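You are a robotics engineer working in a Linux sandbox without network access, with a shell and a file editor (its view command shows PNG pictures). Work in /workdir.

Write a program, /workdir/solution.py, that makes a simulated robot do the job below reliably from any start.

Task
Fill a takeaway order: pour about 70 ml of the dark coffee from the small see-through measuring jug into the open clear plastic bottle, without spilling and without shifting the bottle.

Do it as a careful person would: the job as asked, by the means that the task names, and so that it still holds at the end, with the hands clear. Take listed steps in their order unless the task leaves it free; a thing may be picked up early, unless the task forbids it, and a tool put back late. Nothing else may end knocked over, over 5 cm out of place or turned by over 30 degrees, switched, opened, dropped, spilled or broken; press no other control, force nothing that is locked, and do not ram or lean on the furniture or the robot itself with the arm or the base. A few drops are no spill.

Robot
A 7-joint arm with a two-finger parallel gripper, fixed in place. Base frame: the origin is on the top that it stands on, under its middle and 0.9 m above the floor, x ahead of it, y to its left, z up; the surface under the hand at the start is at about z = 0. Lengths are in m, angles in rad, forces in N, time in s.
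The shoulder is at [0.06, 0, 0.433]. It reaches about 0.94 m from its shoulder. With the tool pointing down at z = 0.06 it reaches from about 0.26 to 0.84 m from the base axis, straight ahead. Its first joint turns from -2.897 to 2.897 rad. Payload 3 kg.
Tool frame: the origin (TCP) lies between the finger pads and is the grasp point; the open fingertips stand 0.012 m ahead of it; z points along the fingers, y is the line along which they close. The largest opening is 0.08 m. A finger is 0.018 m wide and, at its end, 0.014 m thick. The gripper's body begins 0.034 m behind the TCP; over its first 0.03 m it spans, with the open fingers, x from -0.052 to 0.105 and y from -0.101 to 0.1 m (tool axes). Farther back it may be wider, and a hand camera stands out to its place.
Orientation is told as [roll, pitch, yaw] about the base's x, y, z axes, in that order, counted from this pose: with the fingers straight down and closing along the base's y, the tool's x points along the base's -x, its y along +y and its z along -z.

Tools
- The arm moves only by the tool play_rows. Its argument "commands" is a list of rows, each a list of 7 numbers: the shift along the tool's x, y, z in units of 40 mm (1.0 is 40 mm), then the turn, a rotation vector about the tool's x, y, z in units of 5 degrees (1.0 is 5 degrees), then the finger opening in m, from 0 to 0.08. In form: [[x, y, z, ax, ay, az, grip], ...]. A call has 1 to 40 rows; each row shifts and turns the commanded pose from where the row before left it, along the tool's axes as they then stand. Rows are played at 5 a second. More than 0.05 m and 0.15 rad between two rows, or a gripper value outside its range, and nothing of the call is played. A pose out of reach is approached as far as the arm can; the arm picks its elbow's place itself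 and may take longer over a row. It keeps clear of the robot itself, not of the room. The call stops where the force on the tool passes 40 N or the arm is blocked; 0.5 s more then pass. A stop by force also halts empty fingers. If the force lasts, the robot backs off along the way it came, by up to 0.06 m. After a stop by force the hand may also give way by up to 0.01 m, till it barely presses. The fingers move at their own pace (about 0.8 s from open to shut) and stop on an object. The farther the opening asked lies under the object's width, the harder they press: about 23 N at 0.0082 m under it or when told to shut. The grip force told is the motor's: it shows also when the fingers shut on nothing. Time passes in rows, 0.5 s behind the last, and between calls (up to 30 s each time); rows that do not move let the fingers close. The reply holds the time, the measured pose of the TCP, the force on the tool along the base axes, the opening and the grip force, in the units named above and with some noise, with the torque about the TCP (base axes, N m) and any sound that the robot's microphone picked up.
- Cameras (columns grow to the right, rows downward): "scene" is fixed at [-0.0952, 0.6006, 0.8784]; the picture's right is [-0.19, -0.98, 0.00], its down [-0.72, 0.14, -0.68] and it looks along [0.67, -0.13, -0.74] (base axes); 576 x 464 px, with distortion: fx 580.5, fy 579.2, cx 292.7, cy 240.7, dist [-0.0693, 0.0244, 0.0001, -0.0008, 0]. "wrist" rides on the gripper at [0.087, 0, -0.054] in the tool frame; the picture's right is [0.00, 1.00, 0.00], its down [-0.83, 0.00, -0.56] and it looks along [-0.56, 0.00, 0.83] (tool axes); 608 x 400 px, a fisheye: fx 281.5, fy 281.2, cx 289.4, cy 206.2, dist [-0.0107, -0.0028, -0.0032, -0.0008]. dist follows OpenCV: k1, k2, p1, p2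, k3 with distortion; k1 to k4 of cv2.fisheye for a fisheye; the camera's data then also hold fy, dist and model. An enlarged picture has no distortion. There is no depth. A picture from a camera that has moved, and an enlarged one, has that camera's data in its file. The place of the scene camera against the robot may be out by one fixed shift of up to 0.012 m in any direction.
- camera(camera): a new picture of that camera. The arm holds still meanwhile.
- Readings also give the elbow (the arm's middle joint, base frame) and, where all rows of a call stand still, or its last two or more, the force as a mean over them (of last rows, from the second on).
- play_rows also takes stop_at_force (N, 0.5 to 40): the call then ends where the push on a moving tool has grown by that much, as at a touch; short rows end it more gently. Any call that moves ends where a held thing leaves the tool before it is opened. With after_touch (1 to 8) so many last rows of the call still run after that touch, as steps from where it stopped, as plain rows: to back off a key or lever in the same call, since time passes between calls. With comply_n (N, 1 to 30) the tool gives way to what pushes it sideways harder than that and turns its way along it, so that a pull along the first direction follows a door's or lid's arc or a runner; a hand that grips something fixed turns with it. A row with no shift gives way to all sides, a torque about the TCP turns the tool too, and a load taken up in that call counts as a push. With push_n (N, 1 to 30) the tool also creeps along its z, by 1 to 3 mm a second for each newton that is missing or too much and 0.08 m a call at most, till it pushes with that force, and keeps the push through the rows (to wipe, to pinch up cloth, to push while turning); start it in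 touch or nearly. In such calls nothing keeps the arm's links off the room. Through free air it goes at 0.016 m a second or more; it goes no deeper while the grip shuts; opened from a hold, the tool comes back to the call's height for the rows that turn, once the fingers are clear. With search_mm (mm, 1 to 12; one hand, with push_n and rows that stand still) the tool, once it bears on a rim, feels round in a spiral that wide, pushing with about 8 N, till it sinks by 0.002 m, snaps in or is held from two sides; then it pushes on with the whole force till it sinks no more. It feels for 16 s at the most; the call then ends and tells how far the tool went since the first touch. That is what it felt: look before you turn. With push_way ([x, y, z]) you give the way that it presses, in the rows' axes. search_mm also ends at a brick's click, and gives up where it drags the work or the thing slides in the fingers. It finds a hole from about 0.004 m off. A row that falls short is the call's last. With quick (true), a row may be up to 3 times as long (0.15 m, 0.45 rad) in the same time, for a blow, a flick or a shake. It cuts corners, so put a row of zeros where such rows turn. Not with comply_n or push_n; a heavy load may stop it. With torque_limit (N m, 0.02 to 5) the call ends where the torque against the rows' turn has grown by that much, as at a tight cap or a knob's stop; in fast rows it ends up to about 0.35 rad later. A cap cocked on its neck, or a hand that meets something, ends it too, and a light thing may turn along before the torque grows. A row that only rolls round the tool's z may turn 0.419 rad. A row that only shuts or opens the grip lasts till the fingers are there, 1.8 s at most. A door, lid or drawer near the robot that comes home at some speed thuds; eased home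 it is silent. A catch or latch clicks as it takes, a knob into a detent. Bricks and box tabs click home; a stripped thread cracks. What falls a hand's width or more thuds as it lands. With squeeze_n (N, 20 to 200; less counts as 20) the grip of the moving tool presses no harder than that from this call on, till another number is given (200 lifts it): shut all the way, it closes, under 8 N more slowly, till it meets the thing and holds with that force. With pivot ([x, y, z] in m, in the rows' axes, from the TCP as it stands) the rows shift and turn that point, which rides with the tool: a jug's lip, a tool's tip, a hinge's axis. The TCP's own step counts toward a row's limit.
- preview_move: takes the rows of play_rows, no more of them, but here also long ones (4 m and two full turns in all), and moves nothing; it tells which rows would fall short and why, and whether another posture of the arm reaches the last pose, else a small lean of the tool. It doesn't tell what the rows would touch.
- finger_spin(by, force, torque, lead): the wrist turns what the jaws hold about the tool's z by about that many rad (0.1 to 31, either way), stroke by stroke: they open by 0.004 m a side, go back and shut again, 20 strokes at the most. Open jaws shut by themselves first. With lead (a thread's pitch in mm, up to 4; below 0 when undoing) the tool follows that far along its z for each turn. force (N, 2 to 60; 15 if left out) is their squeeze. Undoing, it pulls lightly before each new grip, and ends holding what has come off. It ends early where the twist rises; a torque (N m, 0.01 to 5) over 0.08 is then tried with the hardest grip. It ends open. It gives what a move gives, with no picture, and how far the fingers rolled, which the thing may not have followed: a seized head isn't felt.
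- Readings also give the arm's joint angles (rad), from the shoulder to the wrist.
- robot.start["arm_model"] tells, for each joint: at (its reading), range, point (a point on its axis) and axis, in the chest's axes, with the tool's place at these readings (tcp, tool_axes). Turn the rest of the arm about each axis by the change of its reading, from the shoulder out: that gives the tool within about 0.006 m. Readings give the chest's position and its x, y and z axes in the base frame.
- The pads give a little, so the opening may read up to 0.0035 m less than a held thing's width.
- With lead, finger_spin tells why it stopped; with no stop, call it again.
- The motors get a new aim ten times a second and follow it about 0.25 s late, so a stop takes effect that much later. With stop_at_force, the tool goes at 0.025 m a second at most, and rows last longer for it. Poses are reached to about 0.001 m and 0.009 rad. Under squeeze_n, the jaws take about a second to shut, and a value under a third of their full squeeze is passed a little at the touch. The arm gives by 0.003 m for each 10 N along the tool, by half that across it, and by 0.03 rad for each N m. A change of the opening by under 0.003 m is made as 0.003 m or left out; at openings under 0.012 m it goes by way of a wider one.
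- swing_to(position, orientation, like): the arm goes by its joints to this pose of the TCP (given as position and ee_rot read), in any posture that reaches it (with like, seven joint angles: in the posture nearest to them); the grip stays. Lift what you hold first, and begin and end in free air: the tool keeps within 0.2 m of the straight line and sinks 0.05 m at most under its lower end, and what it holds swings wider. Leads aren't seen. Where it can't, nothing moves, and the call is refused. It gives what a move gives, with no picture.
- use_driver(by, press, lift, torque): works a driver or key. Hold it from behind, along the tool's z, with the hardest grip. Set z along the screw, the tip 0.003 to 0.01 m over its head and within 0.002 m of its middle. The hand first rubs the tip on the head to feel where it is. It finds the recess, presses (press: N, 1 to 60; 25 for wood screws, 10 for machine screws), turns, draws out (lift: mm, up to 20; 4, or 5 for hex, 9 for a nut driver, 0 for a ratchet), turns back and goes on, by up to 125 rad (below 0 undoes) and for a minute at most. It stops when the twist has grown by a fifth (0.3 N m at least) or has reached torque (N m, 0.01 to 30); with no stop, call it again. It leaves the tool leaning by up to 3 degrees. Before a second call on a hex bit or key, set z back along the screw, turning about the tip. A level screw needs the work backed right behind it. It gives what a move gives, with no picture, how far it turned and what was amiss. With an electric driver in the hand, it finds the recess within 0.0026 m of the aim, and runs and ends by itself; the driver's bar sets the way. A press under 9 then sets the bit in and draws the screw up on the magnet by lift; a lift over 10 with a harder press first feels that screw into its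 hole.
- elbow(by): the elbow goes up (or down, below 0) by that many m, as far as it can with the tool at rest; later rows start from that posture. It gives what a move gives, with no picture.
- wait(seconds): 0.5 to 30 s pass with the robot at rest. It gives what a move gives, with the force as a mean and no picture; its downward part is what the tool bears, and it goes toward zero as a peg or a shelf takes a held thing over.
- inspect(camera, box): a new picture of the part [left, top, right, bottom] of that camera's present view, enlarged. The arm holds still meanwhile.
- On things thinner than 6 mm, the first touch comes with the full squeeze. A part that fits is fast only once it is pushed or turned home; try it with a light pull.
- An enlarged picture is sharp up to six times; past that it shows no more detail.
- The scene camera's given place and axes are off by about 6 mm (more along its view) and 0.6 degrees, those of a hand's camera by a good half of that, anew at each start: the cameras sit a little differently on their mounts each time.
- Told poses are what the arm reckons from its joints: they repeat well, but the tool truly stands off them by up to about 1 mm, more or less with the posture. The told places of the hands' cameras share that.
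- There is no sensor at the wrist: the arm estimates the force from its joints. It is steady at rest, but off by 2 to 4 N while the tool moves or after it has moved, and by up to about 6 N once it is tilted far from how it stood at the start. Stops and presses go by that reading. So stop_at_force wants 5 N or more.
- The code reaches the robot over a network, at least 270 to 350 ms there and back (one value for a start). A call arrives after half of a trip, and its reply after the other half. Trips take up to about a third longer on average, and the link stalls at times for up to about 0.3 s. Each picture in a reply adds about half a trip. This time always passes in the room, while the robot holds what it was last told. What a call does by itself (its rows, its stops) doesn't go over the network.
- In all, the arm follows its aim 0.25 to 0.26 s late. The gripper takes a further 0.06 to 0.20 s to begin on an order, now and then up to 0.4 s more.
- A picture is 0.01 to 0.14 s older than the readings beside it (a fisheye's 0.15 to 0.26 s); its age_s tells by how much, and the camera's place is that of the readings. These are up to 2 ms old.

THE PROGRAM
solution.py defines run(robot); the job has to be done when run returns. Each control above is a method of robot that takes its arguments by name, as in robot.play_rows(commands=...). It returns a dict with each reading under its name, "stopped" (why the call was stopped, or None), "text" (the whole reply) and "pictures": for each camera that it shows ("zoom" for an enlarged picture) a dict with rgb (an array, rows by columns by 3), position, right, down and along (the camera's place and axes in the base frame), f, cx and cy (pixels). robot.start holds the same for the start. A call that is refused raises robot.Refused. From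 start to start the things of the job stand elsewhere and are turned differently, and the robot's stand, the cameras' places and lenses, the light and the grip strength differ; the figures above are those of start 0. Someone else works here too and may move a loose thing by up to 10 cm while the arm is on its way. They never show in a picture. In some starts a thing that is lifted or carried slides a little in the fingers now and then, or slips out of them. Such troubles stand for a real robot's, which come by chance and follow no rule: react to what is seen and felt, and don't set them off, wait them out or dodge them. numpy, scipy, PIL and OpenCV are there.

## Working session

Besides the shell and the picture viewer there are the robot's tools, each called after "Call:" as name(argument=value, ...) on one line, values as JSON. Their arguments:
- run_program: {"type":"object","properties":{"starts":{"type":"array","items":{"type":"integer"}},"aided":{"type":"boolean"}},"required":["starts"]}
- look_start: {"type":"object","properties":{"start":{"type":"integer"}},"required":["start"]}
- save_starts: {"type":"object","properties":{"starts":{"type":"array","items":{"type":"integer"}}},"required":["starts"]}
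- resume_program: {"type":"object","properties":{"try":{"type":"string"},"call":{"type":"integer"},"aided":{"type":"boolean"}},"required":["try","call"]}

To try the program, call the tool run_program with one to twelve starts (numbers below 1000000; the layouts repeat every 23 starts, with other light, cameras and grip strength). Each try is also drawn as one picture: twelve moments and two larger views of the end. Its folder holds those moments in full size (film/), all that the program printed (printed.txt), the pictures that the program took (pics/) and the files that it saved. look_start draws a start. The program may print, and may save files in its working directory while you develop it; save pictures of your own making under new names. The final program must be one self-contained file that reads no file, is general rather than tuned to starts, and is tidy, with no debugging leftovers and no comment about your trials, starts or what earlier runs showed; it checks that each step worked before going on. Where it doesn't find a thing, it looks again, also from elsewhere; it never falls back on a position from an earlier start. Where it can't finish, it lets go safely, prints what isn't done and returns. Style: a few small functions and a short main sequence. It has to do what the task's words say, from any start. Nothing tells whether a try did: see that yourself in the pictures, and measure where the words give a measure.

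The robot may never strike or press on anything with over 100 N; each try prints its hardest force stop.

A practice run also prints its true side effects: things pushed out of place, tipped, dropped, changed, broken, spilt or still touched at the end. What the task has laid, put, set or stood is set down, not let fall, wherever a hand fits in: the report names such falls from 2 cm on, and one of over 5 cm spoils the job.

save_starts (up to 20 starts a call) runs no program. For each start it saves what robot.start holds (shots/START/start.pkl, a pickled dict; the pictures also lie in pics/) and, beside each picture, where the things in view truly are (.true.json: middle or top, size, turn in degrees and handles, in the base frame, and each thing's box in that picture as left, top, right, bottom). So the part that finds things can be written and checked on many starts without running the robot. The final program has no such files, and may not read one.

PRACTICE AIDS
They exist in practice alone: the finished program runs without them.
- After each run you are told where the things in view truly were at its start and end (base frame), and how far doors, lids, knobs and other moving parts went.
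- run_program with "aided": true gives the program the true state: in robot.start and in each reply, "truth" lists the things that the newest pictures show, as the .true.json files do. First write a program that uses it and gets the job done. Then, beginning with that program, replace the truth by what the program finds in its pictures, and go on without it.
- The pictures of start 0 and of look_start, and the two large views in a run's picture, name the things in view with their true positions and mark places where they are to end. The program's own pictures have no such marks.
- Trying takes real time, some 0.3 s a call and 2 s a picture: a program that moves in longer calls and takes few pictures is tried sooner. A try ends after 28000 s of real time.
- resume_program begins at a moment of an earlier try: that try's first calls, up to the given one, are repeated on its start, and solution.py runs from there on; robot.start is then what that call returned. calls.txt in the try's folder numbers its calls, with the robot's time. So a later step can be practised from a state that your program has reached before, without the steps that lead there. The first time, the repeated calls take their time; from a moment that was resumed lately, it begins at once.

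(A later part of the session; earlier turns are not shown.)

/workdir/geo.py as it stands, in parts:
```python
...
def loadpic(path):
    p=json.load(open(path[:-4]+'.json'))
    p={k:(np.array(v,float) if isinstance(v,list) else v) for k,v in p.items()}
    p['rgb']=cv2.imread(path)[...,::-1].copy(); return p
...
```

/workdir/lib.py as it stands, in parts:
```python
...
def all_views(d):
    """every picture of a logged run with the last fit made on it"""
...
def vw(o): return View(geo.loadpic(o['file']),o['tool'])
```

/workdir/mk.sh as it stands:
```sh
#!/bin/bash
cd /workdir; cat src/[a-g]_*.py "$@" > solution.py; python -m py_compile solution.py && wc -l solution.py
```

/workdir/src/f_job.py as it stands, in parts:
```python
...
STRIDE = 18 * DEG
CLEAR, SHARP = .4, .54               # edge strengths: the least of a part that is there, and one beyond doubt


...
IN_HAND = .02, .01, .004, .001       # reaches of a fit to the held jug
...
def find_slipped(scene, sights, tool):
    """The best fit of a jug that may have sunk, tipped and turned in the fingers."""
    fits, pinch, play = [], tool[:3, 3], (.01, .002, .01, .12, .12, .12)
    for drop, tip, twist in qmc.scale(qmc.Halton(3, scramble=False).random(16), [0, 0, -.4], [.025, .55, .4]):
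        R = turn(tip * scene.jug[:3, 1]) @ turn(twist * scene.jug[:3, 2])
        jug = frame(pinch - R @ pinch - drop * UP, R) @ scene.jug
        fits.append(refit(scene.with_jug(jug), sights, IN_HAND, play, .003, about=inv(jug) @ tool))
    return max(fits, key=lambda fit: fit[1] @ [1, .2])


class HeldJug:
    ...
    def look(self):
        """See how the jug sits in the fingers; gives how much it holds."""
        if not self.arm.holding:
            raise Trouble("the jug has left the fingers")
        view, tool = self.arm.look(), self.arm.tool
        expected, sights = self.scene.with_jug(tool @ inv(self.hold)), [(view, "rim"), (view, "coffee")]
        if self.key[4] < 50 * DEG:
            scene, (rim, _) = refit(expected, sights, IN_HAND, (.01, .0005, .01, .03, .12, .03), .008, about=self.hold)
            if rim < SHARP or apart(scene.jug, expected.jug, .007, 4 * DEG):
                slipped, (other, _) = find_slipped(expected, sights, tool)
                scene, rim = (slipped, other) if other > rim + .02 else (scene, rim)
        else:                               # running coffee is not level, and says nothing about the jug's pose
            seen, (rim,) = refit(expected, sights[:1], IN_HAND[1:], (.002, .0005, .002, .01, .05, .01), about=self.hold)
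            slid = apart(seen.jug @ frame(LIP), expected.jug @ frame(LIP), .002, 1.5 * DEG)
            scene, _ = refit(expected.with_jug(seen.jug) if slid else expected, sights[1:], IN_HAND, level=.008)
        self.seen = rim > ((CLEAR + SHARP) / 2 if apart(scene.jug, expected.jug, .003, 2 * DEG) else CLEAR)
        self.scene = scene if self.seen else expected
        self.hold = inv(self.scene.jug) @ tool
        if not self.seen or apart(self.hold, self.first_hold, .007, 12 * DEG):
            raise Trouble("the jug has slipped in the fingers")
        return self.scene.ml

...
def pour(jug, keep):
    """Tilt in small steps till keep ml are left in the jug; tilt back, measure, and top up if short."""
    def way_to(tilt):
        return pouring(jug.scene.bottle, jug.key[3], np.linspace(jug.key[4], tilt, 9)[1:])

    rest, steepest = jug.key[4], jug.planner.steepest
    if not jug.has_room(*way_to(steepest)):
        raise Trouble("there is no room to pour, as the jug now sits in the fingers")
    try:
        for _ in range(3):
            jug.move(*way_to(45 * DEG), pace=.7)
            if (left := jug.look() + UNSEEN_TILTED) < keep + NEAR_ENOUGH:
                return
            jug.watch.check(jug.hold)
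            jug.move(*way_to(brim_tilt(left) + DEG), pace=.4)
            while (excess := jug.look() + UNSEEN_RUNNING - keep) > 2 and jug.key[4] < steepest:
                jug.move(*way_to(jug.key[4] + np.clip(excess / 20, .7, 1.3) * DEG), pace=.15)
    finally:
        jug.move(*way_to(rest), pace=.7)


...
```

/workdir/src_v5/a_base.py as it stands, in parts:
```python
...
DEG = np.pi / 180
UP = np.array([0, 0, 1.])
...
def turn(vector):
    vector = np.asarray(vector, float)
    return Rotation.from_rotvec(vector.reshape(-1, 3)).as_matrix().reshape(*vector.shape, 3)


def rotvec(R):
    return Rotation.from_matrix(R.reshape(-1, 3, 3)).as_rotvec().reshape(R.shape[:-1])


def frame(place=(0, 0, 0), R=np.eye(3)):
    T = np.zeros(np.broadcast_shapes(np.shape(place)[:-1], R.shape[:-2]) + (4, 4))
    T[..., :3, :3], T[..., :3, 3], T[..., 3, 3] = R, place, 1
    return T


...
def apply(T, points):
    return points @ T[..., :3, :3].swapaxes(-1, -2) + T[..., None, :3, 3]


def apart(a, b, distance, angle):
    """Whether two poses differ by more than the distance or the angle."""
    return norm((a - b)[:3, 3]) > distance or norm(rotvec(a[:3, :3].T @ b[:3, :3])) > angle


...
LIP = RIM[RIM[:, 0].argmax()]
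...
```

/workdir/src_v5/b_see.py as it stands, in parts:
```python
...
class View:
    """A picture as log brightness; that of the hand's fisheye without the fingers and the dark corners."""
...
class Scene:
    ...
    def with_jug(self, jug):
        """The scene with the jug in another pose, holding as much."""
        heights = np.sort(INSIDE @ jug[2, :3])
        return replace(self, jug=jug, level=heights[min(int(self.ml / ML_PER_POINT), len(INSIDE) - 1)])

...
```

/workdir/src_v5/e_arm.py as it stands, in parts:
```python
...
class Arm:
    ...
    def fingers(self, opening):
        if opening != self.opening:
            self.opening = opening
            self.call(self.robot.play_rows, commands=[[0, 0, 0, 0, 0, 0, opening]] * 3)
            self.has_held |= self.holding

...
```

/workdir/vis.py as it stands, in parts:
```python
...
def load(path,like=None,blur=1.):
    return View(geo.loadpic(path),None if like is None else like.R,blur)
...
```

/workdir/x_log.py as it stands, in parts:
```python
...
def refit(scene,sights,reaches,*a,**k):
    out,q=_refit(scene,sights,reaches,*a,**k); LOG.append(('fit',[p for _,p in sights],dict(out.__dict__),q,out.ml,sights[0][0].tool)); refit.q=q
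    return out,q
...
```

View /workdir/viz/a.png

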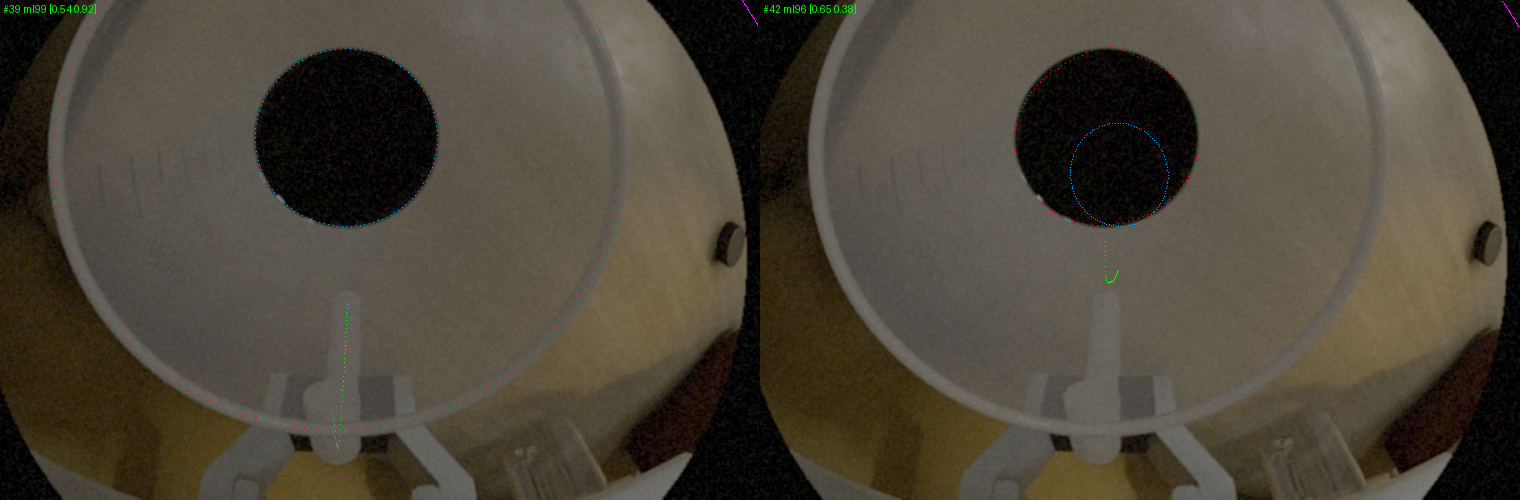

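```bash
cd /workdir; cat > t_slip.py <<'E'
from lib import *
from multiprocessing import Pool
def cases():
    for d in sorted(glob.glob('runs/0[34]*')):
        try: L=pickle.load(open(d+'/log.pkl','rb'))
        except Exception: continue
        files=sorted(f for f in glob.glob(d+'/pics/*.png') if '000_' not in f); k=-1; fits=[]; hold=None; prev=None; n=0
        for e in L:
            if e[0]=='call':
                n+=1
                if e[1] in('camera','inspect'): k+=1
                if e[1]=='camera': tr={t['name']:t for t in e[2].get('truth') or []}.get('measuring jug'); kk=k
            if e[0]=='plan': hold=None; fits=[]
            if e[0]=='fit' and e[1] in (['rim','coffee'],['rim'],['coffee']): fits.append(e)
            if e[0]=='held':
                if hold is None and len(fits)>1 and fits[0][1]==['rim','coffee']:
                    hold=inv(fits[0][2]['jug'])@fits[0][5]; prev=Scene(**fits[0][2]); fits=fits[1:]
                if hold is not None and fits and fits[0][1]==['rim','coffee'] and kk<len(files):
                    a=fits[0]; exp=a[5]@inv(hold)
                    if a[3][0]<SHARP+.01 or apart(a[2]['jug'],exp,.007,4*DEG): yield d,n,files[kk],a[5],hold,prev,tr
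                hold=e[2]
                if fits: prev=Scene(**fits[-1][2])
                fits=[]
def one(c):
    d,n,f,tool,hold,prev,tr=c
    view=View(geo.loadpic(f),tool); scene=prev.with_jug(tool@inv(hold)); sights=[(view,'rim'),(view,'coffee')]
    fits=[refit(scene, sights, IN_HAND, (.01, .0005, .01, .03, .12, .03), .008, about=hold)]
    pinch, play = tool[:3, 3], (.01, .002, .01, .12, .12, .12)
    for drop, tip, twist in qmc.scale(qmc.Halton(3, scramble=False).random(16), [0, 0, -.4], [.025, .55, .4]):
        R = turn(tip * scene.jug[:3, 1]) @ turn(twist * scene.jug[:3, 2])
        jug = frame(pinch - R @ pinch - drop * UP, R) @ scene.jug
        fits.append(refit(scene.with_jug(jug), sights, IN_HAND, play, .003, about=inv(jug) @ tool))
    out=[]
    for s,q in fits:
        h=inv(s.jug)@tool
        err=norm(apply(s.jug,np.array([[-.016,0,.061]]))[0]-tr['centre'])*1000 if tr else np.nan
        out.append([*q,norm((h-hold)[:3,3])*1000,norm(rotvec(h[:3,:3].T@hold[:3,:3]))/DEG,err])
    return d,n,np.array(out)
if __name__=='__main__':
    C=list(cases()); print(len(C))
    R=Pool(os.cpu_count()).map(one,C); pickle.dump(R,open('slip.pkl','wb'))
    np.set_printoptions(precision=2)
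    for d,n,o in R:
        i=1+(o[1:,:2]@[1,.2]).argmax(); print(d[5:],n,'first',o[0],'best',o[i])
E
nproc; time OMP_NUM_THREADS=1 python t_slip.py
```

```text
2
73
032_start217 43 first [0.54 0.46 0.67 0.25 1.6 ] best [ 0.56  0.45  7.2  14.14  5.57]
032_start217 49 first [0.58 0.55 0.83 0.26 1.72] best [0.58 0.55 5.01 5.84 3.57]
032_start217 199 first [0.48 0.57 1.1  1.27 2.56] best [0.55 0.57 3.46 3.55 2.21]
032_start217 202 first [0.52 0.55 3.43 0.53 1.7 ] best [0.52 0.55 4.16 0.75 2.37]
032_start229 38 first [ 0.65  0.78 13.79  4.77  1.64] best [ 0.65  0.78 13.62  4.6   1.63]
035_start227 187 first [0.5  0.58 3.11 4.32 3.03] best [0.57 0.58 3.57 3.17 2.95]
035_start229 214 first [ 0.69  0.93 19.7   2.45  1.19] best [ 0.7   0.93 19.71  2.33  1.3 ]
035_start229 259 first [ 0.64  0.93 14.27  0.45  1.65] best [ 0.64  0.93 14.27  0.43  1.66]
035_start229 304 first [0.54 0.93 0.47 0.35 1.88] best [0.54 0.93 0.51 0.36 1.89]
035_start229 307 first [0.54 0.94 0.19 0.28 2.41] best [0.55 0.94 1.26 0.83 2.17]
035_start229 310 first [0.55 0.94 1.06 0.68 1.16] best [0.56 0.94 1.68 1.41 1.38]
036_start214 142 first [0.66 0.46 0.91 6.5  2.06] best [0.66 0.46 1.84 6.48 2.42]
036_start214 188 first [0.53 0.49 0.9  1.26 4.33] best [ 0.58  0.47 13.06 13.16  2.38]
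036_start214 234 first [0.59 0.45 3.03 2.16 3.22] best [0.59 0.45 3.32 5.84 3.69]
036_start214 240 first [0.55 0.48 1.17 0.73 2.33] best [ 0.56  0.49 11.65 16.59  4.96]
036_start214 243 first [0.53 0.51 0.36 0.12 2.09] best [0.53 0.51 6.63 9.94 3.78]
036_start214 246 first [0.53 0.51 0.35 0.31 1.55] best [ 0.54  0.51  7.49 10.78  2.54]
036_start225 188 first [0.57 0.48 1.91 3.09 2.43] best [0.58 0.48 2.5  3.04 2.29]
036_start230 131 first [0.6  0.8  0.72 0.42 2.61] best [0.6  0.8  1.16 1.17 2.73]
036_start230 207 first [0.61 0.81 0.89 0.1  2.15] best [0.62 0.81 2.25 1.86 2.3 ]
036_start230 283 first [0.61 0.81 0.11 0.05 1.69] best [0.61 0.81 1.51 1.25 1.61]
036_start230 361 first [0.61 0.81 0.46 0.16 2.73] best [0.61 0.81 0.78 0.75 2.67]
036_start230 364 first [0.65 0.54 7.97 7.13 1.66] best [0.65 0.54 7.82 6.99 1.28]
036_start230 429 first [0.6  0.82 1.03 0.23 1.51] best [0.6  0.82 1.08 0.19 1.5 ]
036_start230 511 first [0.6  0.81 0.21 0.21 1.56] best [0.6  0.81 1.01 0.72 1.46]
036_start230 523 first [0.6  0.81 0.29 0.34 1.87] best [0.6  0.81 1.99 1.36 2.01]
036_start230 607 first [0.61 0.81 0.53 0.41 1.86] best [0.61 0.81 0.95 1.01 1.93]
036_start230 615 first [0.61 0.81 0.7  0.38 1.92] best [0.61 0.81 0.7  0.3  1.95]
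036_start230 693 first [0.6  0.8  0.62 0.12 2.26] best [0.61 0.8  1.27 0.87 2.31]
036_start230 696 first [0.62 0.54 6.23 6.34 2.7 ] best [0.62 0.54 6.27 6.55 2.44]
037_start230 342 first [0.56 0.6  3.37 1.66 1.59] best [0.61 0.6  4.33 1.35 1.93]
038_start231 163 first [0.63 0.79 1.93 5.96 1.61] best [0.64 0.79 2.01 5.9  1.66]
038_start231 188 first [0.7  0.58 4.17 4.7  2.73] best [0.7  0.58 4.2  4.59 2.73]
038_start235 56 first [0.55 0.94 1.13 0.82 1.09] best [0.56 0.94 5.12 4.18 1.6 ]
039_start242 53 first [0.54 0.91 0.61 0.54 1.06] best [0.56 0.91 3.15 2.77 1.32]
039_start242 77 first [0.55 0.95 0.67 0.96 0.69] best [0.55 0.95 0.64 0.92 0.74]
039_start245 46 first [0.54 0.93 0.67 0.36 1.05] best [  0.68   0.4   89.58  24.   109.31]
039_start245 48 first [0.47 0.92 4.94 3.26 1.27] best [  0.62   0.42  89.86  20.26 105.14]
039_start251 44 first [ 0.71  0.94 16.2  14.99  1.46] best [ 0.71  0.94 16.16 15.29  1.44]
039_start251 95 first [0.7  0.94 0.79 3.4  1.12] best [0.7  0.94 1.04 3.37 1.13]
039_start251 177 first [0.57 0.52 1.66 4.01 2.48] best [0.57 0.52 7.86 9.96 1.79]
039_start251 183 first [ 0.56  0.57 11.78  2.14  3.47] best [ 0.56  0.57 13.61 10.77  2.92]
039_start251 229 first [0.58 0.43 4.49 3.46 2.68] best [0.58 0.43 7.37 9.47 3.19]
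039_start251 232 first [0.57 0.51 1.99 3.37 3.94] best [0.58 0.51 8.44 9.84 2.5 ]
039_start251 235 first [0.56 0.53 2.69 3.45 2.89] best [0.56 0.53 7.94 8.53 2.43]
044_start10 196 first [0.65 0.56 3.03 4.65 2.45] best [0.65 0.56 3.56 5.39 2.68]
044_start1012 46 first [ 0.75  0.93 12.75  5.76  1.27] best [ 0.75  0.93 12.72  6.25  1.31]
044_start1012 100 first [ 0.39  0.32 25.65  6.8  39.53] best [ 0.74  0.93 15.29 13.77  1.28]
044_start1012 184 first [0.57 0.93 4.86 3.43 1.07] best [0.57 0.93 4.75 5.2  1.01]
044_start1016 49 first [0.53 0.93 0.84 0.15 1.45] best [  0.7    0.44 103.24  19.88 104.96]
044_start1016 97 first [0.54 0.55 3.05 3.18 3.86] best [0.54 0.55 3.69 4.12 4.02]
044_start20 107 first [0.71 0.6  9.24 9.08 1.05] best [0.71 0.6  9.19 9.25 0.98]
044_start20 158 first [0.68 0.46 0.2  4.23 1.45] best [0.68 0.46 0.39 4.18 1.34]
044_start20 161 first [0.68 0.44 1.74 3.26 0.96] best [0.68 0.44 2.12 3.31 0.94]
044_start20 212 first [0.7  0.49 1.57 4.63 1.61] best [0.7  0.49 1.69 4.61 1.53]
044_start20 271 first [ 0.71  0.62 24.12  0.88  1.5 ] best [ 0.71  0.62 24.02  0.53  1.67]
044_start20 318 first [0.69 0.48 1.01 4.52 1.02] best [0.69 0.48 1.14 4.49 0.99]
045_start1013 41 first [0.54 0.94 0.22 0.25 1.2 ] best [  0.68   0.39  79.05  27.84 100.86]
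045_start1013 47 first [0.52 0.93 0.69 0.89 0.78] best [0.55 0.93 1.94 0.95 0.47]
045_start1013 50 first [0.54 0.93 0.4  0.67 1.12] best [0.55 0.93 2.17 2.41 1.03]
045_start1013 82 first [0.55 0.93 0.85 0.61 1.09] best [0.55 0.93 0.37 0.38 1.19]
045_start1013 84 first [0.55 0.94 0.66 0.22 0.41] best [0.55 0.94 0.6  0.2  0.37]
045_start20 39 first [0.59 0.46 1.91 2.12 5.18] best [0.59 0.47 4.51 4.69 4.51]
045_start20 48 first [0.64 0.47 2.07 1.99 3.63] best [ 0.65  0.47 10.48 11.37  2.29]
045_start20 199 first [0.5  0.64 2.3  2.45 3.2 ] best [0.51 0.64 3.62 7.09 6.11]
045_start20 202 first [0.5  0.63 3.72 1.44 4.98] best [ 0.57  0.63 10.45 10.69  4.97]
045_start239 46 first [0.62 0.94 0.52 3.63 0.84] best [0.63 0.94 1.49 3.84 0.75]
045_start245 39 first [0.53 0.92 0.58 0.38 0.9 ] best [0.54 0.92 0.96 0.67 0.87]
045_start245 42 first [0.53 0.93 0.8  0.36 0.32] best [  0.65   0.4   87.48  25.9  108.7 ]
045_start245 98 first [0.54 0.93 1.34 0.65 1.53] best [0.56 0.93 2.03 1.79 1.68]
045_start245 101 first [0.52 0.93 3.61 1.87 1.26] best [  0.72   0.53  82.76  26.28 100.57]
045_start245 128 first [0.52 0.93 1.88 1.49 0.64] best [0.53 0.93 3.86 3.37 1.4 ]
045_start245 137 first [0.55 0.92 0.49 0.16 0.5 ] best [0.58 0.92 1.16 0.81 0.65]
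real	2m10.230s
user	3m54.133s
sys	0m0.545s
```

```bash
cd /workdir; cat > t_slip2.py <<'E'
from lib import *
from multiprocessing import Pool
def cases():
    for d in sorted(glob.glob('runs/0[34]*'))[-40:]:
        if not os.path.exists(d+'/log.pkl'): continue
        V=[o for o in all_views(d) if 'key' in o and o['key'][4]>55*DEG and o['file'] and 'scene' in o]
        for o in V[1::4]: yield d,o
def one(c):
    d,o=c; view=vw(o); tool=o['tool']; true=replace(o['scene'],jug=tool@inv(o['hold'])); out=[]; rng=np.random.default_rng(o['n']); pinch=tool[:3,3]
    for k in range(4):
        drop,tip=rng.uniform([0,0],[.022,.26])*(k>0)
        R=turn(-tip*true.jug[:3,1]); exp=true.with_jug(frame(pinch-R@pinch+drop*UP,R)@true.jug); hold=inv(exp.jug)@tool
        seen,(rim,)=refit(exp,[(view,'rim')],IN_HAND[1:],(.002,.0005,.002,.01,.05,.01),about=hold)
        lip=lambda a,b: norm((a.jug@frame(LIP)-b.jug@frame(LIP))[:3,3])*1000
        out.append([drop*1000,tip/DEG,rim,lip(exp,true),lip(seen,true),apart(seen.jug,exp.jug,.003,2*DEG),apart(inv(seen.jug)@tool,hold,.007,12*DEG)])
    return np.array(out)
if __name__=='__main__':
    C=list(cases()); print(len(C))
    R=np.concatenate(Pool(2).map(one,C)); np.save('slip2.npy',R); np.set_printoptions(precision=2)
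    bad=R[R[:,4]>4]; print(len(R),len(bad)); print(bad[np.argsort(-bad[:,2])][:40])
    ok=R[(R[:,4]<=4)&(R[:,0]>0)]; print(len(ok),np.percentile(ok[:,2],[0,5,25,50]))
    print('agreeing junk',bad[bad[:,5]==0][:,2])
E
time OMP_NUM_THREADS=1 python t_slip2.py
```

```text
98
392 96
[[18.61  2.09  0.57 21.07  4.64  1.    1.  ]
 [10.93  2.54  0.52 14.9   8.9   1.    0.  ]
 [18.9   5.4   0.51 26.07  4.31  1.    1.  ]
 [19.64  8.6   0.51 32.86  4.42  1.    1.  ]
 [12.05 14.5   0.51 38.52 14.81  1.    1.  ]
 [ 2.2  10.36  0.5  22.68  8.55  1.    0.  ]
 [13.93  8.19  0.48 27.2  10.21  1.    0.  ]
 [18.61  2.09  0.48 21.31 16.74  1.    1.  ]
 [17.06  4.21  0.48 22.84 10.69  1.    0.  ]
 [18.13  8.65  0.47 32.57 16.73  1.    0.  ]
 [16.95  3.43  0.45 21.67 12.75  1.    0.  ]
 [13.06 11.81  0.45 34.41 13.3   1.    0.  ]
 [20.72  8.86  0.44 34.23  6.92  1.    1.  ]
 [ 7.28 13.9   0.44 33.66  4.32  1.    0.  ]
 [20.02  5.32  0.43 27.62 22.39  1.    0.  ]
 [18.61  2.09  0.42 21.27 20.56  0.    0.  ]
 [17.08 11.81  0.41 37.15 22.33  1.    0.  ]
 [16.5   4.94  0.41 23.67 13.61  1.    1.  ]
 [20.72  8.86  0.4  36.38 14.73  1.    1.  ]
 [10.4  12.65  0.4  32.64 21.33  1.    0.  ]
 [18.1  13.01  0.4  40.92 11.35  1.    1.  ]
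 [20.9   1.3   0.39 22.45 25.26  1.    0.  ]
 [17.39 14.08  0.37 40.81 23.6   1.    0.  ]
 [17.08 11.81  0.37 36.93 25.65  1.    0.  ]
 [21.06  5.61  0.37 28.85 20.78  1.    0.  ]
 [19.76 13.3   0.37 42.17 25.39  1.    0.  ]
 [19.28 14.64  0.37 43.7  20.66  1.    0.  ]
 [20.02  5.32  0.37 27.62 25.55  1.    0.  ]
 [20.06  9.09  0.37 34.84 16.25  1.    1.  ]
 [19.76 13.3   0.36 42.41 29.36  1.    0.  ]
 [20.31  4.12  0.36 26.29 20.8   1.    0.  ]
 [17.98 12.02  0.36 38.11 11.92  1.    1.  ]
 [17.3   9.87  0.36 33.35 23.31  1.    0.  ]
 [21.6   5.01  0.36 28.59 23.59  1.    0.  ]
 [17.14  7.6   0.36 28.83 21.73  1.    0.  ]
 [15.98 12.46  0.36 37.19 23.14  1.    0.  ]
 [20.96 14.01  0.36 44.52 23.28  1.    0.  ]
 [19.33  8.95  0.36 33.29 29.84  1.    0.  ]
 [13.93  5.41  0.36 22.42 12.25  1.    1.  ]
 [20.9   1.3   0.35 22.21 22.1   1.    1.  ]]
198 [0.38 0.49 0.57 0.6 ]
agreeing junk [0.17 0.42 0.23 0.32 0.27 0.   0.   0.24]
real	0m11.803s
user	0m20.105s
sys	0m0.684s
```

```bash
cd /workdir; python - <<'E'
def sub(path,a,b):
    s=open(path).read(); assert s.count(a)==1,(path,a,s.count(a)); open(path,'w').write(s.replace(a,b))
sub('src/f_job.py','''    """The best fit of a jug that may have sunk, tipped and turned in the fingers."""
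''','''    """The best fit of a jug that may have sunk, tipped and turned in the fingers, but is still between them."""
''')
sub('src/f_job.py','''        fits.append(refit(scene.with_jug(jug), sights, IN_HAND, play, .003, about=inv(jug) @ tool))
''','''        fit, strengths = refit(scene.with_jug(jug), sights, IN_HAND, play, .003, about=inv(jug) @ tool)
        fits.append((fit, strengths * (not apart(inv(fit.jug) @ tool, inv(scene.jug) @ tool, .04, 45 * DEG))))
''')
sub('src/f_job.py','''CLEAR, SHARP = .4, .54               # edge strengths: the least of a part that is there, and one beyond doubt
''','''FAINT, CLEAR, SHARP = .35, .4, .54   # edge strengths: of a part just where expected, of one nearby, and beyond doubt
''')
sub('src/f_job.py','2 * DEG) else CLEAR)','2 * DEG) else FAINT)')
sub('src/f_job.py','- keep) > 2 and','- keep) > 4 and')
E
awk 'length>120' src/*.py; sed -n '/^def pour/,/^def check_reach/p' src/f_job.py
```

```text
def pour(jug, keep):
    """Tilt in small steps till keep ml are left in the jug; tilt back, measure, and top up if short."""
    def way_to(tilt):
        return pouring(jug.scene.bottle, jug.key[3], np.linspace(jug.key[4], tilt, 9)[1:])

    rest, steepest = jug.key[4], jug.planner.steepest
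    if not jug.has_room(*way_to(steepest)):
        raise Trouble("there is no room to pour, as the jug now sits in the fingers")
    try:
        for _ in range(3):
            jug.move(*way_to(45 * DEG), pace=.7)
            if (left := jug.look() + UNSEEN_TILTED) < keep + NEAR_ENOUGH:
                return
            jug.watch.check(jug.hold)
            jug.move(*way_to(brim_tilt(left) + DEG), pace=.4)
            while (excess := jug.look() + UNSEEN_RUNNING - keep) > 4 and jug.key[4] < steepest:
                jug.move(*way_to(jug.key[4] + np.clip(excess / 20, .7, 1.3) * DEG), pace=.15)
    finally:
        jug.move(*way_to(rest), pace=.7)


def check_reach(arm, plan, bottle, steepest):
```

```bash
cd /workdir; ./mk.sh; cp solution.py final_v6.py; rm -rf src_v6; cp -r src src_v6; python -m pyflakes solution.py 2>&1 | head
```

```text
1027 solution.py
python3.13: No module named pyflakes
```

Call:
run_program(starts=[1018,1019,1020,1021,1022,1023,1024,1025,1026,1027,1028,1029])

```text
start 1018: the program ran to its end; ended at 236 s after 126 calls; force stops 0; side effects: none; picture: runs/046_start1018/film.png
truly, at the start (base frame, m): measuring jug middle [0.343, 0.626, 0.061], turned -173.0 degrees; takeaway bottle middle [0.446, 0.771, 0.084], turned -170.0 degrees; waffle iron lid middle [0.361, 0.132, 0.227], turned to -0.0 degrees (shut 0.0, open 86.0)
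truly, at the end (base frame, m): measuring jug middle [0.343, 0.627, 0.061], turned -172.0 degrees; takeaway bottle middle [0.446, 0.771, 0.084], turned -170.0 degrees; waffle iron lid middle [0.361, 0.132, 0.227], turned to -0.0 degrees (shut 0.0, open 86.0); pastry brush middle [0.587, 0.193, 0.319], turned 12.0 degrees; steel dish middle [0.552, 0.152, 0.3], turned -90.0 degrees; butter lump middle [0.547, 0.129, 0.31], turned -90.0 degrees
truly, parts that move: waffle iron lid turns from 0 (shut) to 86 (open) degrees: -0 at the start, -0 to -0 on the way, -0 at the end; blender hood turns from 0 (shut) to 98 (open) degrees: -0 at the start, -0 to -0 on the way, -0 at the end; waffle heat dial turns from 0 (shut) to 210 (open) degrees: 0 at the start, 0 to 0 on the way, 0 at the end; blender speed dial turns from 0 (shut) to 120 (open) degrees: 0 at the start, 0 to 0 on the way, 0 at the end; frothing disc turns from 0 (shut) to 360 (open) degrees: 0 at the start, 0 to 0 on the way, 0 at the end; pulse key slides from 0 (shut) to 2 (open) mm: -0 at the start, -0 to -0 on the way, -0 at the end; drive coupling turns from 0 (shut) to 360 (open) degrees: 0 at the start, 0 to 0 on the way, 0 at the end
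Poured about 65 ml; the jug is back in its place.

start 1019: the program ran to its end; ended at 661 s after 334 calls; force stops 0; side effects: none; picture: runs/046_start1019/film.png
truly, at the start (base frame, m): measuring jug middle [0.612, 0.212, 0.061], turned 175.0 degrees; takeaway bottle middle [0.728, 0.443, 0.084], turned 143.0 degrees
truly, at the end (base frame, m): measuring jug middle [0.611, 0.213, 0.061], turned 177.0 degrees; takeaway bottle middle [0.728, 0.443, 0.084], turned 143.0 degrees; waffle iron lid middle [0.455, -0.056, 0.227], turned to -0.0 degrees (shut 0.0, open 86.0); pastry brush middle [0.658, -0.172, 0.319], turned -33.0 degrees; butter lump middle [0.584, -0.189, 0.31], turned -135.0 degrees; steel dish middle [0.604, -0.177, 0.3], turned -135.0 degrees
truly, parts that move: waffle iron lid turns from 0 (shut) to 86 (open) degrees: -0 at the start, -0 to -0 on the way, -0 at the end; waffle heat dial turns from 0 (shut) to 210 (open) degrees: 0 at the start, 0 to 0 on the way, 0 at the end; top counter unit drawer slides from 0 (shut) to 475 (open) mm: 0 at the start, 0 to 0 on the way, 0 at the end; blender speed dial turns from 0 (shut) to 120 (open) degrees: 0 at the start, 0 to 0 on the way, 0 at the end; pulse key slides from 0 (shut) to 2 (open) mm: -0 at the start, -0 to -0 on the way, -0 at the end; frothing disc turns from 0 (shut) to 360 (open) degrees: 0 at the start, 0 to 0 on the way, 0 at the end; blender hood turns from 0 (shut) to 98 (open) degrees: -0 at the start, -0 to -0 on the way, -0 at the end
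Looking again, since the jug has slipped in the fingers.
Looking again, since the jug has slipped in the fingers.
Poured about 67 ml; the jug is back in its place.

start 1020: the program ran to its end; ended at 214 s after 118 calls; force stops 0; side effects: none; picture: runs/046_start1020/film.png
truly, at the start (base frame, m): measuring jug middle [0.339, 0.524, 0.061], turned -166.0 degrees; takeaway bottle middle [0.146, 0.63, 0.084], turned -32.0 degrees
truly, at the end (base frame, m): measuring jug middle [0.339, 0.525, 0.061], turned -166.0 degrees; takeaway bottle middle [0.146, 0.63, 0.084], turned -32.0 degrees; waffle iron lid middle [0.361, 0.182, 0.227], turned to -0.0 degrees (shut 0.0, open 86.0); pastry brush middle [0.587, 0.243, 0.319], turned 12.0 degrees; steel dish middle [0.552, 0.202, 0.3], turned -90.0 degrees; butter lump middle [0.547, 0.179, 0.31], turned -90.0 degrees
truly, parts that move: waffle iron lid turns from 0 (shut) to 86 (open) degrees: -0 at the start, -0 to -0 on the way, -0 at the end; waffle heat dial turns from 0 (shut) to 210 (open) degrees: 0 at the start, 0 to 0 on the way, 0 at the end
Poured about 65 ml; the jug is back in its place.

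start 1021: the program ran to its end; ended at 224 s after 124 calls; force stops 0; side effects: none; picture: runs/046_start1021/film.png
truly, at the start (base frame, m): measuring jug middle [0.222, 0.597, 0.061], turned -18.0 degrees; takeaway bottle middle [0.417, 0.635, 0.084], turned -136.0 degrees
truly, at the end (base frame, m): measuring jug middle [0.221, 0.597, 0.061], turned -18.0 degrees; takeaway bottle middle [0.417, 0.635, 0.084], turned -136.0 degrees
truly, parts that move: waffle iron lid turns from 0 (shut) to 86 (open) degrees: -0 at the start, -0 to -0 on the way, -0 at the end; blender hood turns from 0 (shut) to 98 (open) degrees: -0 at the start, -0 to -0 on the way, -0 at the end; waffle heat dial turns from 0 (shut) to 210 (open) degrees: 0 at the start, 0 to 0 on the way, 0 at the end; blender speed dial turns from 0 (shut) to 120 (open) degrees: 0 at the start, 0 to 0 on the way, 0 at the end; frothing disc turns from 0 (shut) to 360 (open) degrees: 0 at the start, 0 to 0 on the way, 0 at the end; pulse key slides from 0 (shut) to 2 (open) mm: -0 at the start, -0 to -0 on the way, -0 at the end
Poured about 70 ml; the jug is back in its place.

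start 1022: the program ran to its end; ended at 440 s after 238 calls; force stops 0; side effects: none; picture: runs/046_start1022/film.png
truly, at the start (base frame, m): measuring jug middle [0.399, 0.466, 0.061], turned -177.0 degrees; takeaway bottle middle [0.143, 0.691, 0.084], turned 136.0 degrees; waffle iron lid middle [0.361, 0.232, 0.227], turned to -0.0 degrees (shut 0.0, open 86.0); butter lump middle [0.547, 0.229, 0.31], turned -90.0 degrees; pastry brush middle [0.587, 0.293, 0.319], turned 12.0 degrees; steel dish middle [0.552, 0.252, 0.3], turned -90.0 degrees; waffle iron middle [0.392, 0.232, 0.14], turned -90.0 degrees
truly, at the end (base frame, m): measuring jug middle [0.401, 0.47, 0.061], turned 173.0 degrees; takeaway bottle middle [0.143, 0.691, 0.084], turned 136.0 degrees; pastry brush middle [0.587, 0.293, 0.319], turned 12.0 degrees; waffle iron lid middle [0.361, 0.232, 0.227], turned to -0.0 degrees (shut 0.0, open 86.0); butter lump middle [0.547, 0.229, 0.31], turned -90.0 degrees; steel dish middle [0.552, 0.252, 0.3], turned -90.0 degrees; waffle iron middle [0.392, 0.232, 0.14], turned -90.0 degrees
truly, parts that move: waffle iron lid turns from 0 (shut) to 86 (open) degrees: -0 at the start, -0 to -0 on the way, -0 at the end; waffle heat dial turns from 0 (shut) to 210 (open) degrees: 0 at the start, 0 to 0 on the way, 0 at the end; blender speed dial turns from 0 (shut) to 120 (open) degrees: 0 at the start, 0 to 0 on the way, 0 at the end; blender hood turns from 0 (shut) to 98 (open) degrees: -0 at the start, -0 to -0 on the way, -0 at the end; frothing disc turns from 0 (shut) to 360 (open) degrees: 0 at the start, 0 to 0 on the way, 0 at the end; drive coupling turns from 0 (shut) to 360 (open) degrees: 0 at the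 start, 0 to 0 on the way, 0 at the end; pulse key slides from 0 (shut) to 2 (open) mm: -0 at the start, -0 to -0 on the way, -0 at the end
Poured about 68 ml; the jug is back in its place.

start 1023: the program ran to its end; ended at 200 s after 114 calls; force stops 0; side effects: none; picture: runs/046_start1023/film.png
truly, at the start (base frame, m): measuring jug middle [0.479, 0.47, 0.061], turned 18.0 degrees; takeaway bottle middle [0.183, 0.649, 0.084], turned 133.0 degrees
truly, at the end (base frame, m): measuring jug middle [0.479, 0.47, 0.061], turned 18.0 degrees; takeaway bottle middle [0.183, 0.649, 0.084], turned 133.0 degrees; pastry brush middle [0.587, 0.193, 0.319], turned 12.0 degrees; steel dish middle [0.552, 0.152, 0.3], turned -90.0 degrees; butter lump middle [0.547, 0.129, 0.31], turned -90.0 degrees; waffle iron lid middle [0.361, 0.132, 0.227], turned to -0.0 degrees (shut 0.0, open 86.0)
truly, parts that move: waffle iron lid turns from 0 (shut) to 86 (open) degrees: -0 at the start, -0 to -0 on the way, -0 at the end; waffle heat dial turns from 0 (shut) to 210 (open) degrees: 0 at the start, 0 to 0 on the way, 0 at the end; blender hood turns from 0 (shut) to 98 (open) degrees: -0 at the start, -0 to -0 on the way, -0 at the end; frothing disc turns from 0 (shut) to 360 (open) degrees: 0 at the start, 0 to 0 on the way, 0 at the end; drive coupling turns from 0 (shut) to 360 (open) degrees: 0 at the start, 0 to 0 on the way, 0 at the end
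Poured about 76 ml; the jug is back in its place.

start 1024: the program ran to its end; ended at 227 s after 116 calls; force stops 0; side effects: none; picture: runs/046_start1024/film.png
truly, at the start (base frame, m): measuring jug middle [0.142, 0.614, 0.061], turned -82.0 degrees; takeaway bottle middle [0.272, 0.598, 0.084], turned -124.0 degrees; waffle heat dial middle [0.182, 0.281, 0.064], turned to 0.0 degrees (shut 0.0, open 210.0); waffle iron lid middle [0.361, 0.182, 0.227], turned to -0.0 degrees (shut 0.0, open 86.0)
truly, at the end (base frame, m): measuring jug middle [0.141, 0.613, 0.061], turned -84.0 degrees; takeaway bottle middle [0.272, 0.598, 0.084], turned -124.0 degrees
truly, parts that move: waffle heat dial turns from 0 (shut) to 210 (open) degrees: 0 at the start, 0 to 0 on the way, 0 at the end; waffle iron lid turns from 0 (shut) to 86 (open) degrees: -0 at the start, -0 to -0 on the way, -0 at the end; blender speed dial turns from 0 (shut) to 120 (open) degrees: 0 at the start, 0 to 0 on the way, 0 at the end; frothing disc turns from 0 (shut) to 360 (open) degrees: 0 at the start, 0 to 0 on the way, 0 at the end; blender hood turns from 0 (shut) to 98 (open) degrees: -0 at the start, -0 to -0 on the way, -0 at the end
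Poured about 68 ml; the jug is back in its place.

start 1025: the program ran to its end; ended at 421 s after 232 calls; force stops 0; side effects: none; picture: runs/046_start1025/film.png
truly, at the start (base frame, m): measuring jug middle [0.138, 0.582, 0.061], turned 159.0 degrees; takeaway bottle middle [0.505, 0.502, 0.084], turned -3.0 degrees; waffle iron lid middle [0.361, 0.182, 0.227], turned to -0.0 degrees (shut 0.0, open 86.0); waffle heat dial middle [0.182, 0.281, 0.064], turned to 0.0 degrees (shut 0.0, open 210.0); pastry brush middle [0.587, 0.243, 0.319], turned 12.0 degrees; steel dish middle [0.552, 0.202, 0.3], turned -90.0 degrees; butter lump middle [0.547, 0.179, 0.31], turned -90.0 degrees
truly, at the end (base frame, m): measuring jug middle [0.137, 0.581, 0.061], turned 158.0 degrees; takeaway bottle middle [0.505, 0.502, 0.084], turned -3.0 degrees
truly, parts that move: waffle iron lid turns from 0 (shut) to 86 (open) degrees: -0 at the start, -0 to -0 on the way, -0 at the end; waffle heat dial turns from 0 (shut) to 210 (open) degrees: 0 at the start, 0 to 0 on the way, 0 at the end; blender speed dial turns from 0 (shut) to 120 (open) degrees: 0 at the start, 0 to 0 on the way, 0 at the end; blender hood turns from 0 (shut) to 98 (open) degrees: -0 at the start, -0 to -0 on the way, -0 at the end; drive coupling turns from 0 (shut) to 360 (open) degrees: 0 at the start, 0 to 0 on the way, 0 at the end; frothing disc turns from 0 (shut) to 360 (open) degrees: 0 at the start, 0 to 0 on the way, 0 at the end
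Looking again, since the jug has slipped in the fingers.
Poured about 65 ml; the jug is back in its place.

start 1026: the program ran to its end; ended at 429 s after 236 calls; force stops 0; side effects: none; picture: runs/046_start1026/film.png
truly, at the start (base frame, m): measuring jug middle [0.172, 0.568, 0.061], turned -116.0 degrees; takeaway bottle middle [0.441, 0.714, 0.084], turned -90.0 degrees; waffle iron lid middle [0.361, 0.132, 0.227], turned to -0.0 degrees (shut 0.0, open 86.0); pastry brush middle [0.587, 0.193, 0.319], turned 12.0 degrees; steel dish middle [0.552, 0.152, 0.3], turned -90.0 degrees; butter lump middle [0.547, 0.129, 0.31], turned -90.0 degrees
truly, at the end (base frame, m): measuring jug middle [0.171, 0.568, 0.061], turned -117.0 degrees; takeaway bottle middle [0.441, 0.714, 0.084], turned -90.0 degrees
truly, parts that move: waffle iron lid turns from 0 (shut) to 86 (open) degrees: -0 at the start, -0 to -0 on the way, -0 at the end; blender hood turns from 0 (shut) to 98 (open) degrees: -0 at the start, -0 to -0 on the way, -0 at the end; waffle heat dial turns from 0 (shut) to 210 (open) degrees: 0 at the start, 0 to 0 on the way, 0 at the end; blender speed dial turns from 0 (shut) to 120 (open) degrees: 0 at the start, 0 to 0 on the way, 0 at the end; pulse key slides from 0 (shut) to 2 (open) mm: -0 at the start, -0 to -0 on the way, -0 at the end; drive coupling turns from 0 (shut) to 360 (open) degrees: 0 at the start, 0 to 0 on the way, 0 at the end; frothing disc turns from 0 (shut) to 360 (open) degrees: 0 at the start, 0 to 0 on the way, 0 at the end
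Poured about 67 ml; the jug is back in its place.

start 1027: the program ran to its end; ended at 281 s after 146 calls; force stops 0; side effects: none; picture: runs/046_start1027/film.png
truly, at the start (base frame, m): measuring jug middle [0.484, 0.461, 0.061], turned 40.0 degrees; takeaway bottle middle [0.161, 0.532, 0.084], turned -82.0 degrees; butter lump middle [0.547, 0.129, 0.31], turned -90.0 degrees; steel dish middle [0.552, 0.152, 0.3], turned -90.0 degrees; waffle iron lid middle [0.361, 0.132, 0.227], turned to -0.0 degrees (shut 0.0, open 86.0); pastry brush middle [0.587, 0.193, 0.319], turned 12.0 degrees; waffle iron middle [0.392, 0.132, 0.14], turned -90.0 degrees
truly, at the end (base frame, m): measuring jug middle [0.484, 0.461, 0.061], turned 40.0 degrees; takeaway bottle middle [0.161, 0.532, 0.084], turned -82.0 degrees; pastry brush middle [0.587, 0.193, 0.319], turned 12.0 degrees; butter lump middle [0.547, 0.129, 0.31], turned -90.0 degrees; steel dish middle [0.552, 0.152, 0.3], turned -90.0 degrees; waffle iron lid middle [0.361, 0.132, 0.227], turned to -0.0 degrees (shut 0.0, open 86.0); waffle iron middle [0.392, 0.132, 0.14], turned -90.0 degrees
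truly, parts that move: waffle iron lid turns from 0 (shut) to 86 (open) degrees: -0 at the start, -0 to -0 on the way, -0 at the end; waffle heat dial turns from 0 (shut) to 210 (open) degrees: 0 at the start, 0 to 0 on the way, 0 at the end
Looking again, since jug and bottle are not both clear to see.
Poured about 68 ml; the jug is back in its place.

start 1028: the program ran to its end; ended at 454 s after 244 calls; force stops 0; side effects: none; picture: runs/046_start1028/film.png
truly, at the start (base frame, m): measuring jug middle [0.493, 0.479, 0.061], turned 6.0 degrees; takeaway bottle middle [0.23, 0.576, 0.084], turned -53.0 degrees; waffle iron lid middle [0.361, 0.182, 0.227], turned to -0.0 degrees (shut 0.0, open 86.0)
truly, at the end (base frame, m): measuring jug middle [0.494, 0.479, 0.061], turned 4.0 degrees; takeaway bottle middle [0.23, 0.576, 0.084], turned -53.0 degrees; pastry brush middle [0.587, 0.243, 0.319], turned 12.0 degrees; butter lump middle [0.547, 0.179, 0.31], turned -90.0 degrees; steel dish middle [0.552, 0.202, 0.3], turned -90.0 degrees; waffle iron lid middle [0.361, 0.182, 0.227], turned to -0.0 degrees (shut 0.0, open 86.0); waffle iron middle [0.392, 0.182, 0.14], turned -90.0 degrees
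truly, parts that move: waffle iron lid turns from 0 (shut) to 86 (open) degrees: -0 at the start, -0 to -0 on the way, -0 at the end; waffle heat dial turns from 0 (shut) to 210 (open) degrees: 0 at the start, 0 to 0 on the way, 0 at the end; blender speed dial turns from 0 (shut) to 120 (open) degrees: 0 at the start, 0 to 0 on the way, 0 at the end; frothing disc turns from 0 (shut) to 360 (open) degrees: 0 at the start, 0 to 0 on the way, 0 at the end; blender hood turns from 0 (shut) to 98 (open) degrees: -0 at the start, -0 to -0 on the way, -0 at the end; pulse key slides from 0 (shut) to 2 (open) mm: -0 at the start, -0 to -0 on the way, -0 at the end; drive coupling turns from 0 (shut) to 360 (open) degrees: 0 at the start, 0 to 0 on the way, 0 at the end
Looking again, since the arm fell short of its goal.
Poured about 70 ml; the jug is back in its place.

start 1029: the program ran to its end; ended at 218 s after 118 calls; force stops 0; side effects: none; picture: runs/046_start1029/film.png
truly, at the start (base frame, m): measuring jug middle [0.36, 0.411, 0.061], turned 48.0 degrees; takeaway bottle middle [0.311, 0.617, 0.084], turned 146.0 degrees; waffle iron lid middle [0.361, 0.132, 0.227], turned to -0.0 degrees (shut 0.0, open 86.0); pastry brush middle [0.587, 0.193, 0.319], turned 12.0 degrees; steel dish middle [0.552, 0.152, 0.3], turned -90.0 degrees; butter lump middle [0.547, 0.129, 0.31], turned -90.0 degrees; waffle iron middle [0.392, 0.132, 0.14], turned -90.0 degrees; waffle heat dial middle [0.182, 0.231, 0.064], turned to 0.0 degrees (shut 0.0, open 210.0)
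truly, at the end (base frame, m): measuring jug middle [0.36, 0.411, 0.061], turned 48.0 degrees; takeaway bottle middle [0.311, 0.617, 0.084], turned 146.0 degrees; pastry brush middle [0.587, 0.193, 0.319], turned 12.0 degrees; waffle iron lid middle [0.361, 0.132, 0.227], turned to -0.0 degrees (shut 0.0, open 86.0); steel dish middle [0.552, 0.152, 0.3], turned -90.0 degrees; butter lump middle [0.547, 0.129, 0.31], turned -90.0 degrees
truly, parts that move: waffle iron lid turns from 0 (shut) to 86 (open) degrees: -0 at the start, -0 to -0 on the way, -0 at the end; waffle heat dial turns from 0 (shut) to 210 (open) degrees: 0 at the start, 0 to 0 on the way, 0 at the end
Poured about 70 ml; the jug is back in its place.
```

```bash
cd /workdir; OMP_NUM_THREADS=1 python v_fin.py runs/046_start*
```

```text
046_start1018 jug 124 -> 60 = 65 ml;  bottle level 29.8 mm = 67 ml (edge 0.093)
046_start1019 jug 118 -> 51 = 67 ml;  bottle level 30.3 mm = 69 ml (edge 0.089)
046_start1020 jug 98 -> 33 = 65 ml;  bottle level 30.5 mm = 69 ml (edge 0.092)
046_start1021 jug 92 -> 22 = 70 ml;  bottle level 32.0 mm = 73 ml (edge 0.097)
046_start1022 jug 109 -> 41 = 68 ml;  bottle level 31.8 mm = 73 ml (edge 0.097)
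046_start1023 jug 129 -> 53 = 76 ml;  bottle level 34.0 mm = 79 ml (edge 0.095)
046_start1024 jug 119 -> 51 = 68 ml;  bottle level 29.5 mm = 67 ml (edge 0.095)
046_start1025 jug 113 -> 47 = 65 ml;  bottle level 30.3 mm = 69 ml (edge 0.085)
046_start1026 jug 127 -> 60 = 67 ml;  bottle level 30.0 mm = 68 ml (edge 0.094)
046_start1027 jug 112 -> 45 = 68 ml;  bottle level 29.0 mm = 66 ml (edge 0.091)
046_start1028 jug 122 -> 52 = 70 ml;  bottle level 31.5 mm = 72 ml (edge 0.092)
046_start1029 jug 122 -> 52 = 70 ml;  bottle level 33.3 mm = 77 ml (edge 0.087)
```

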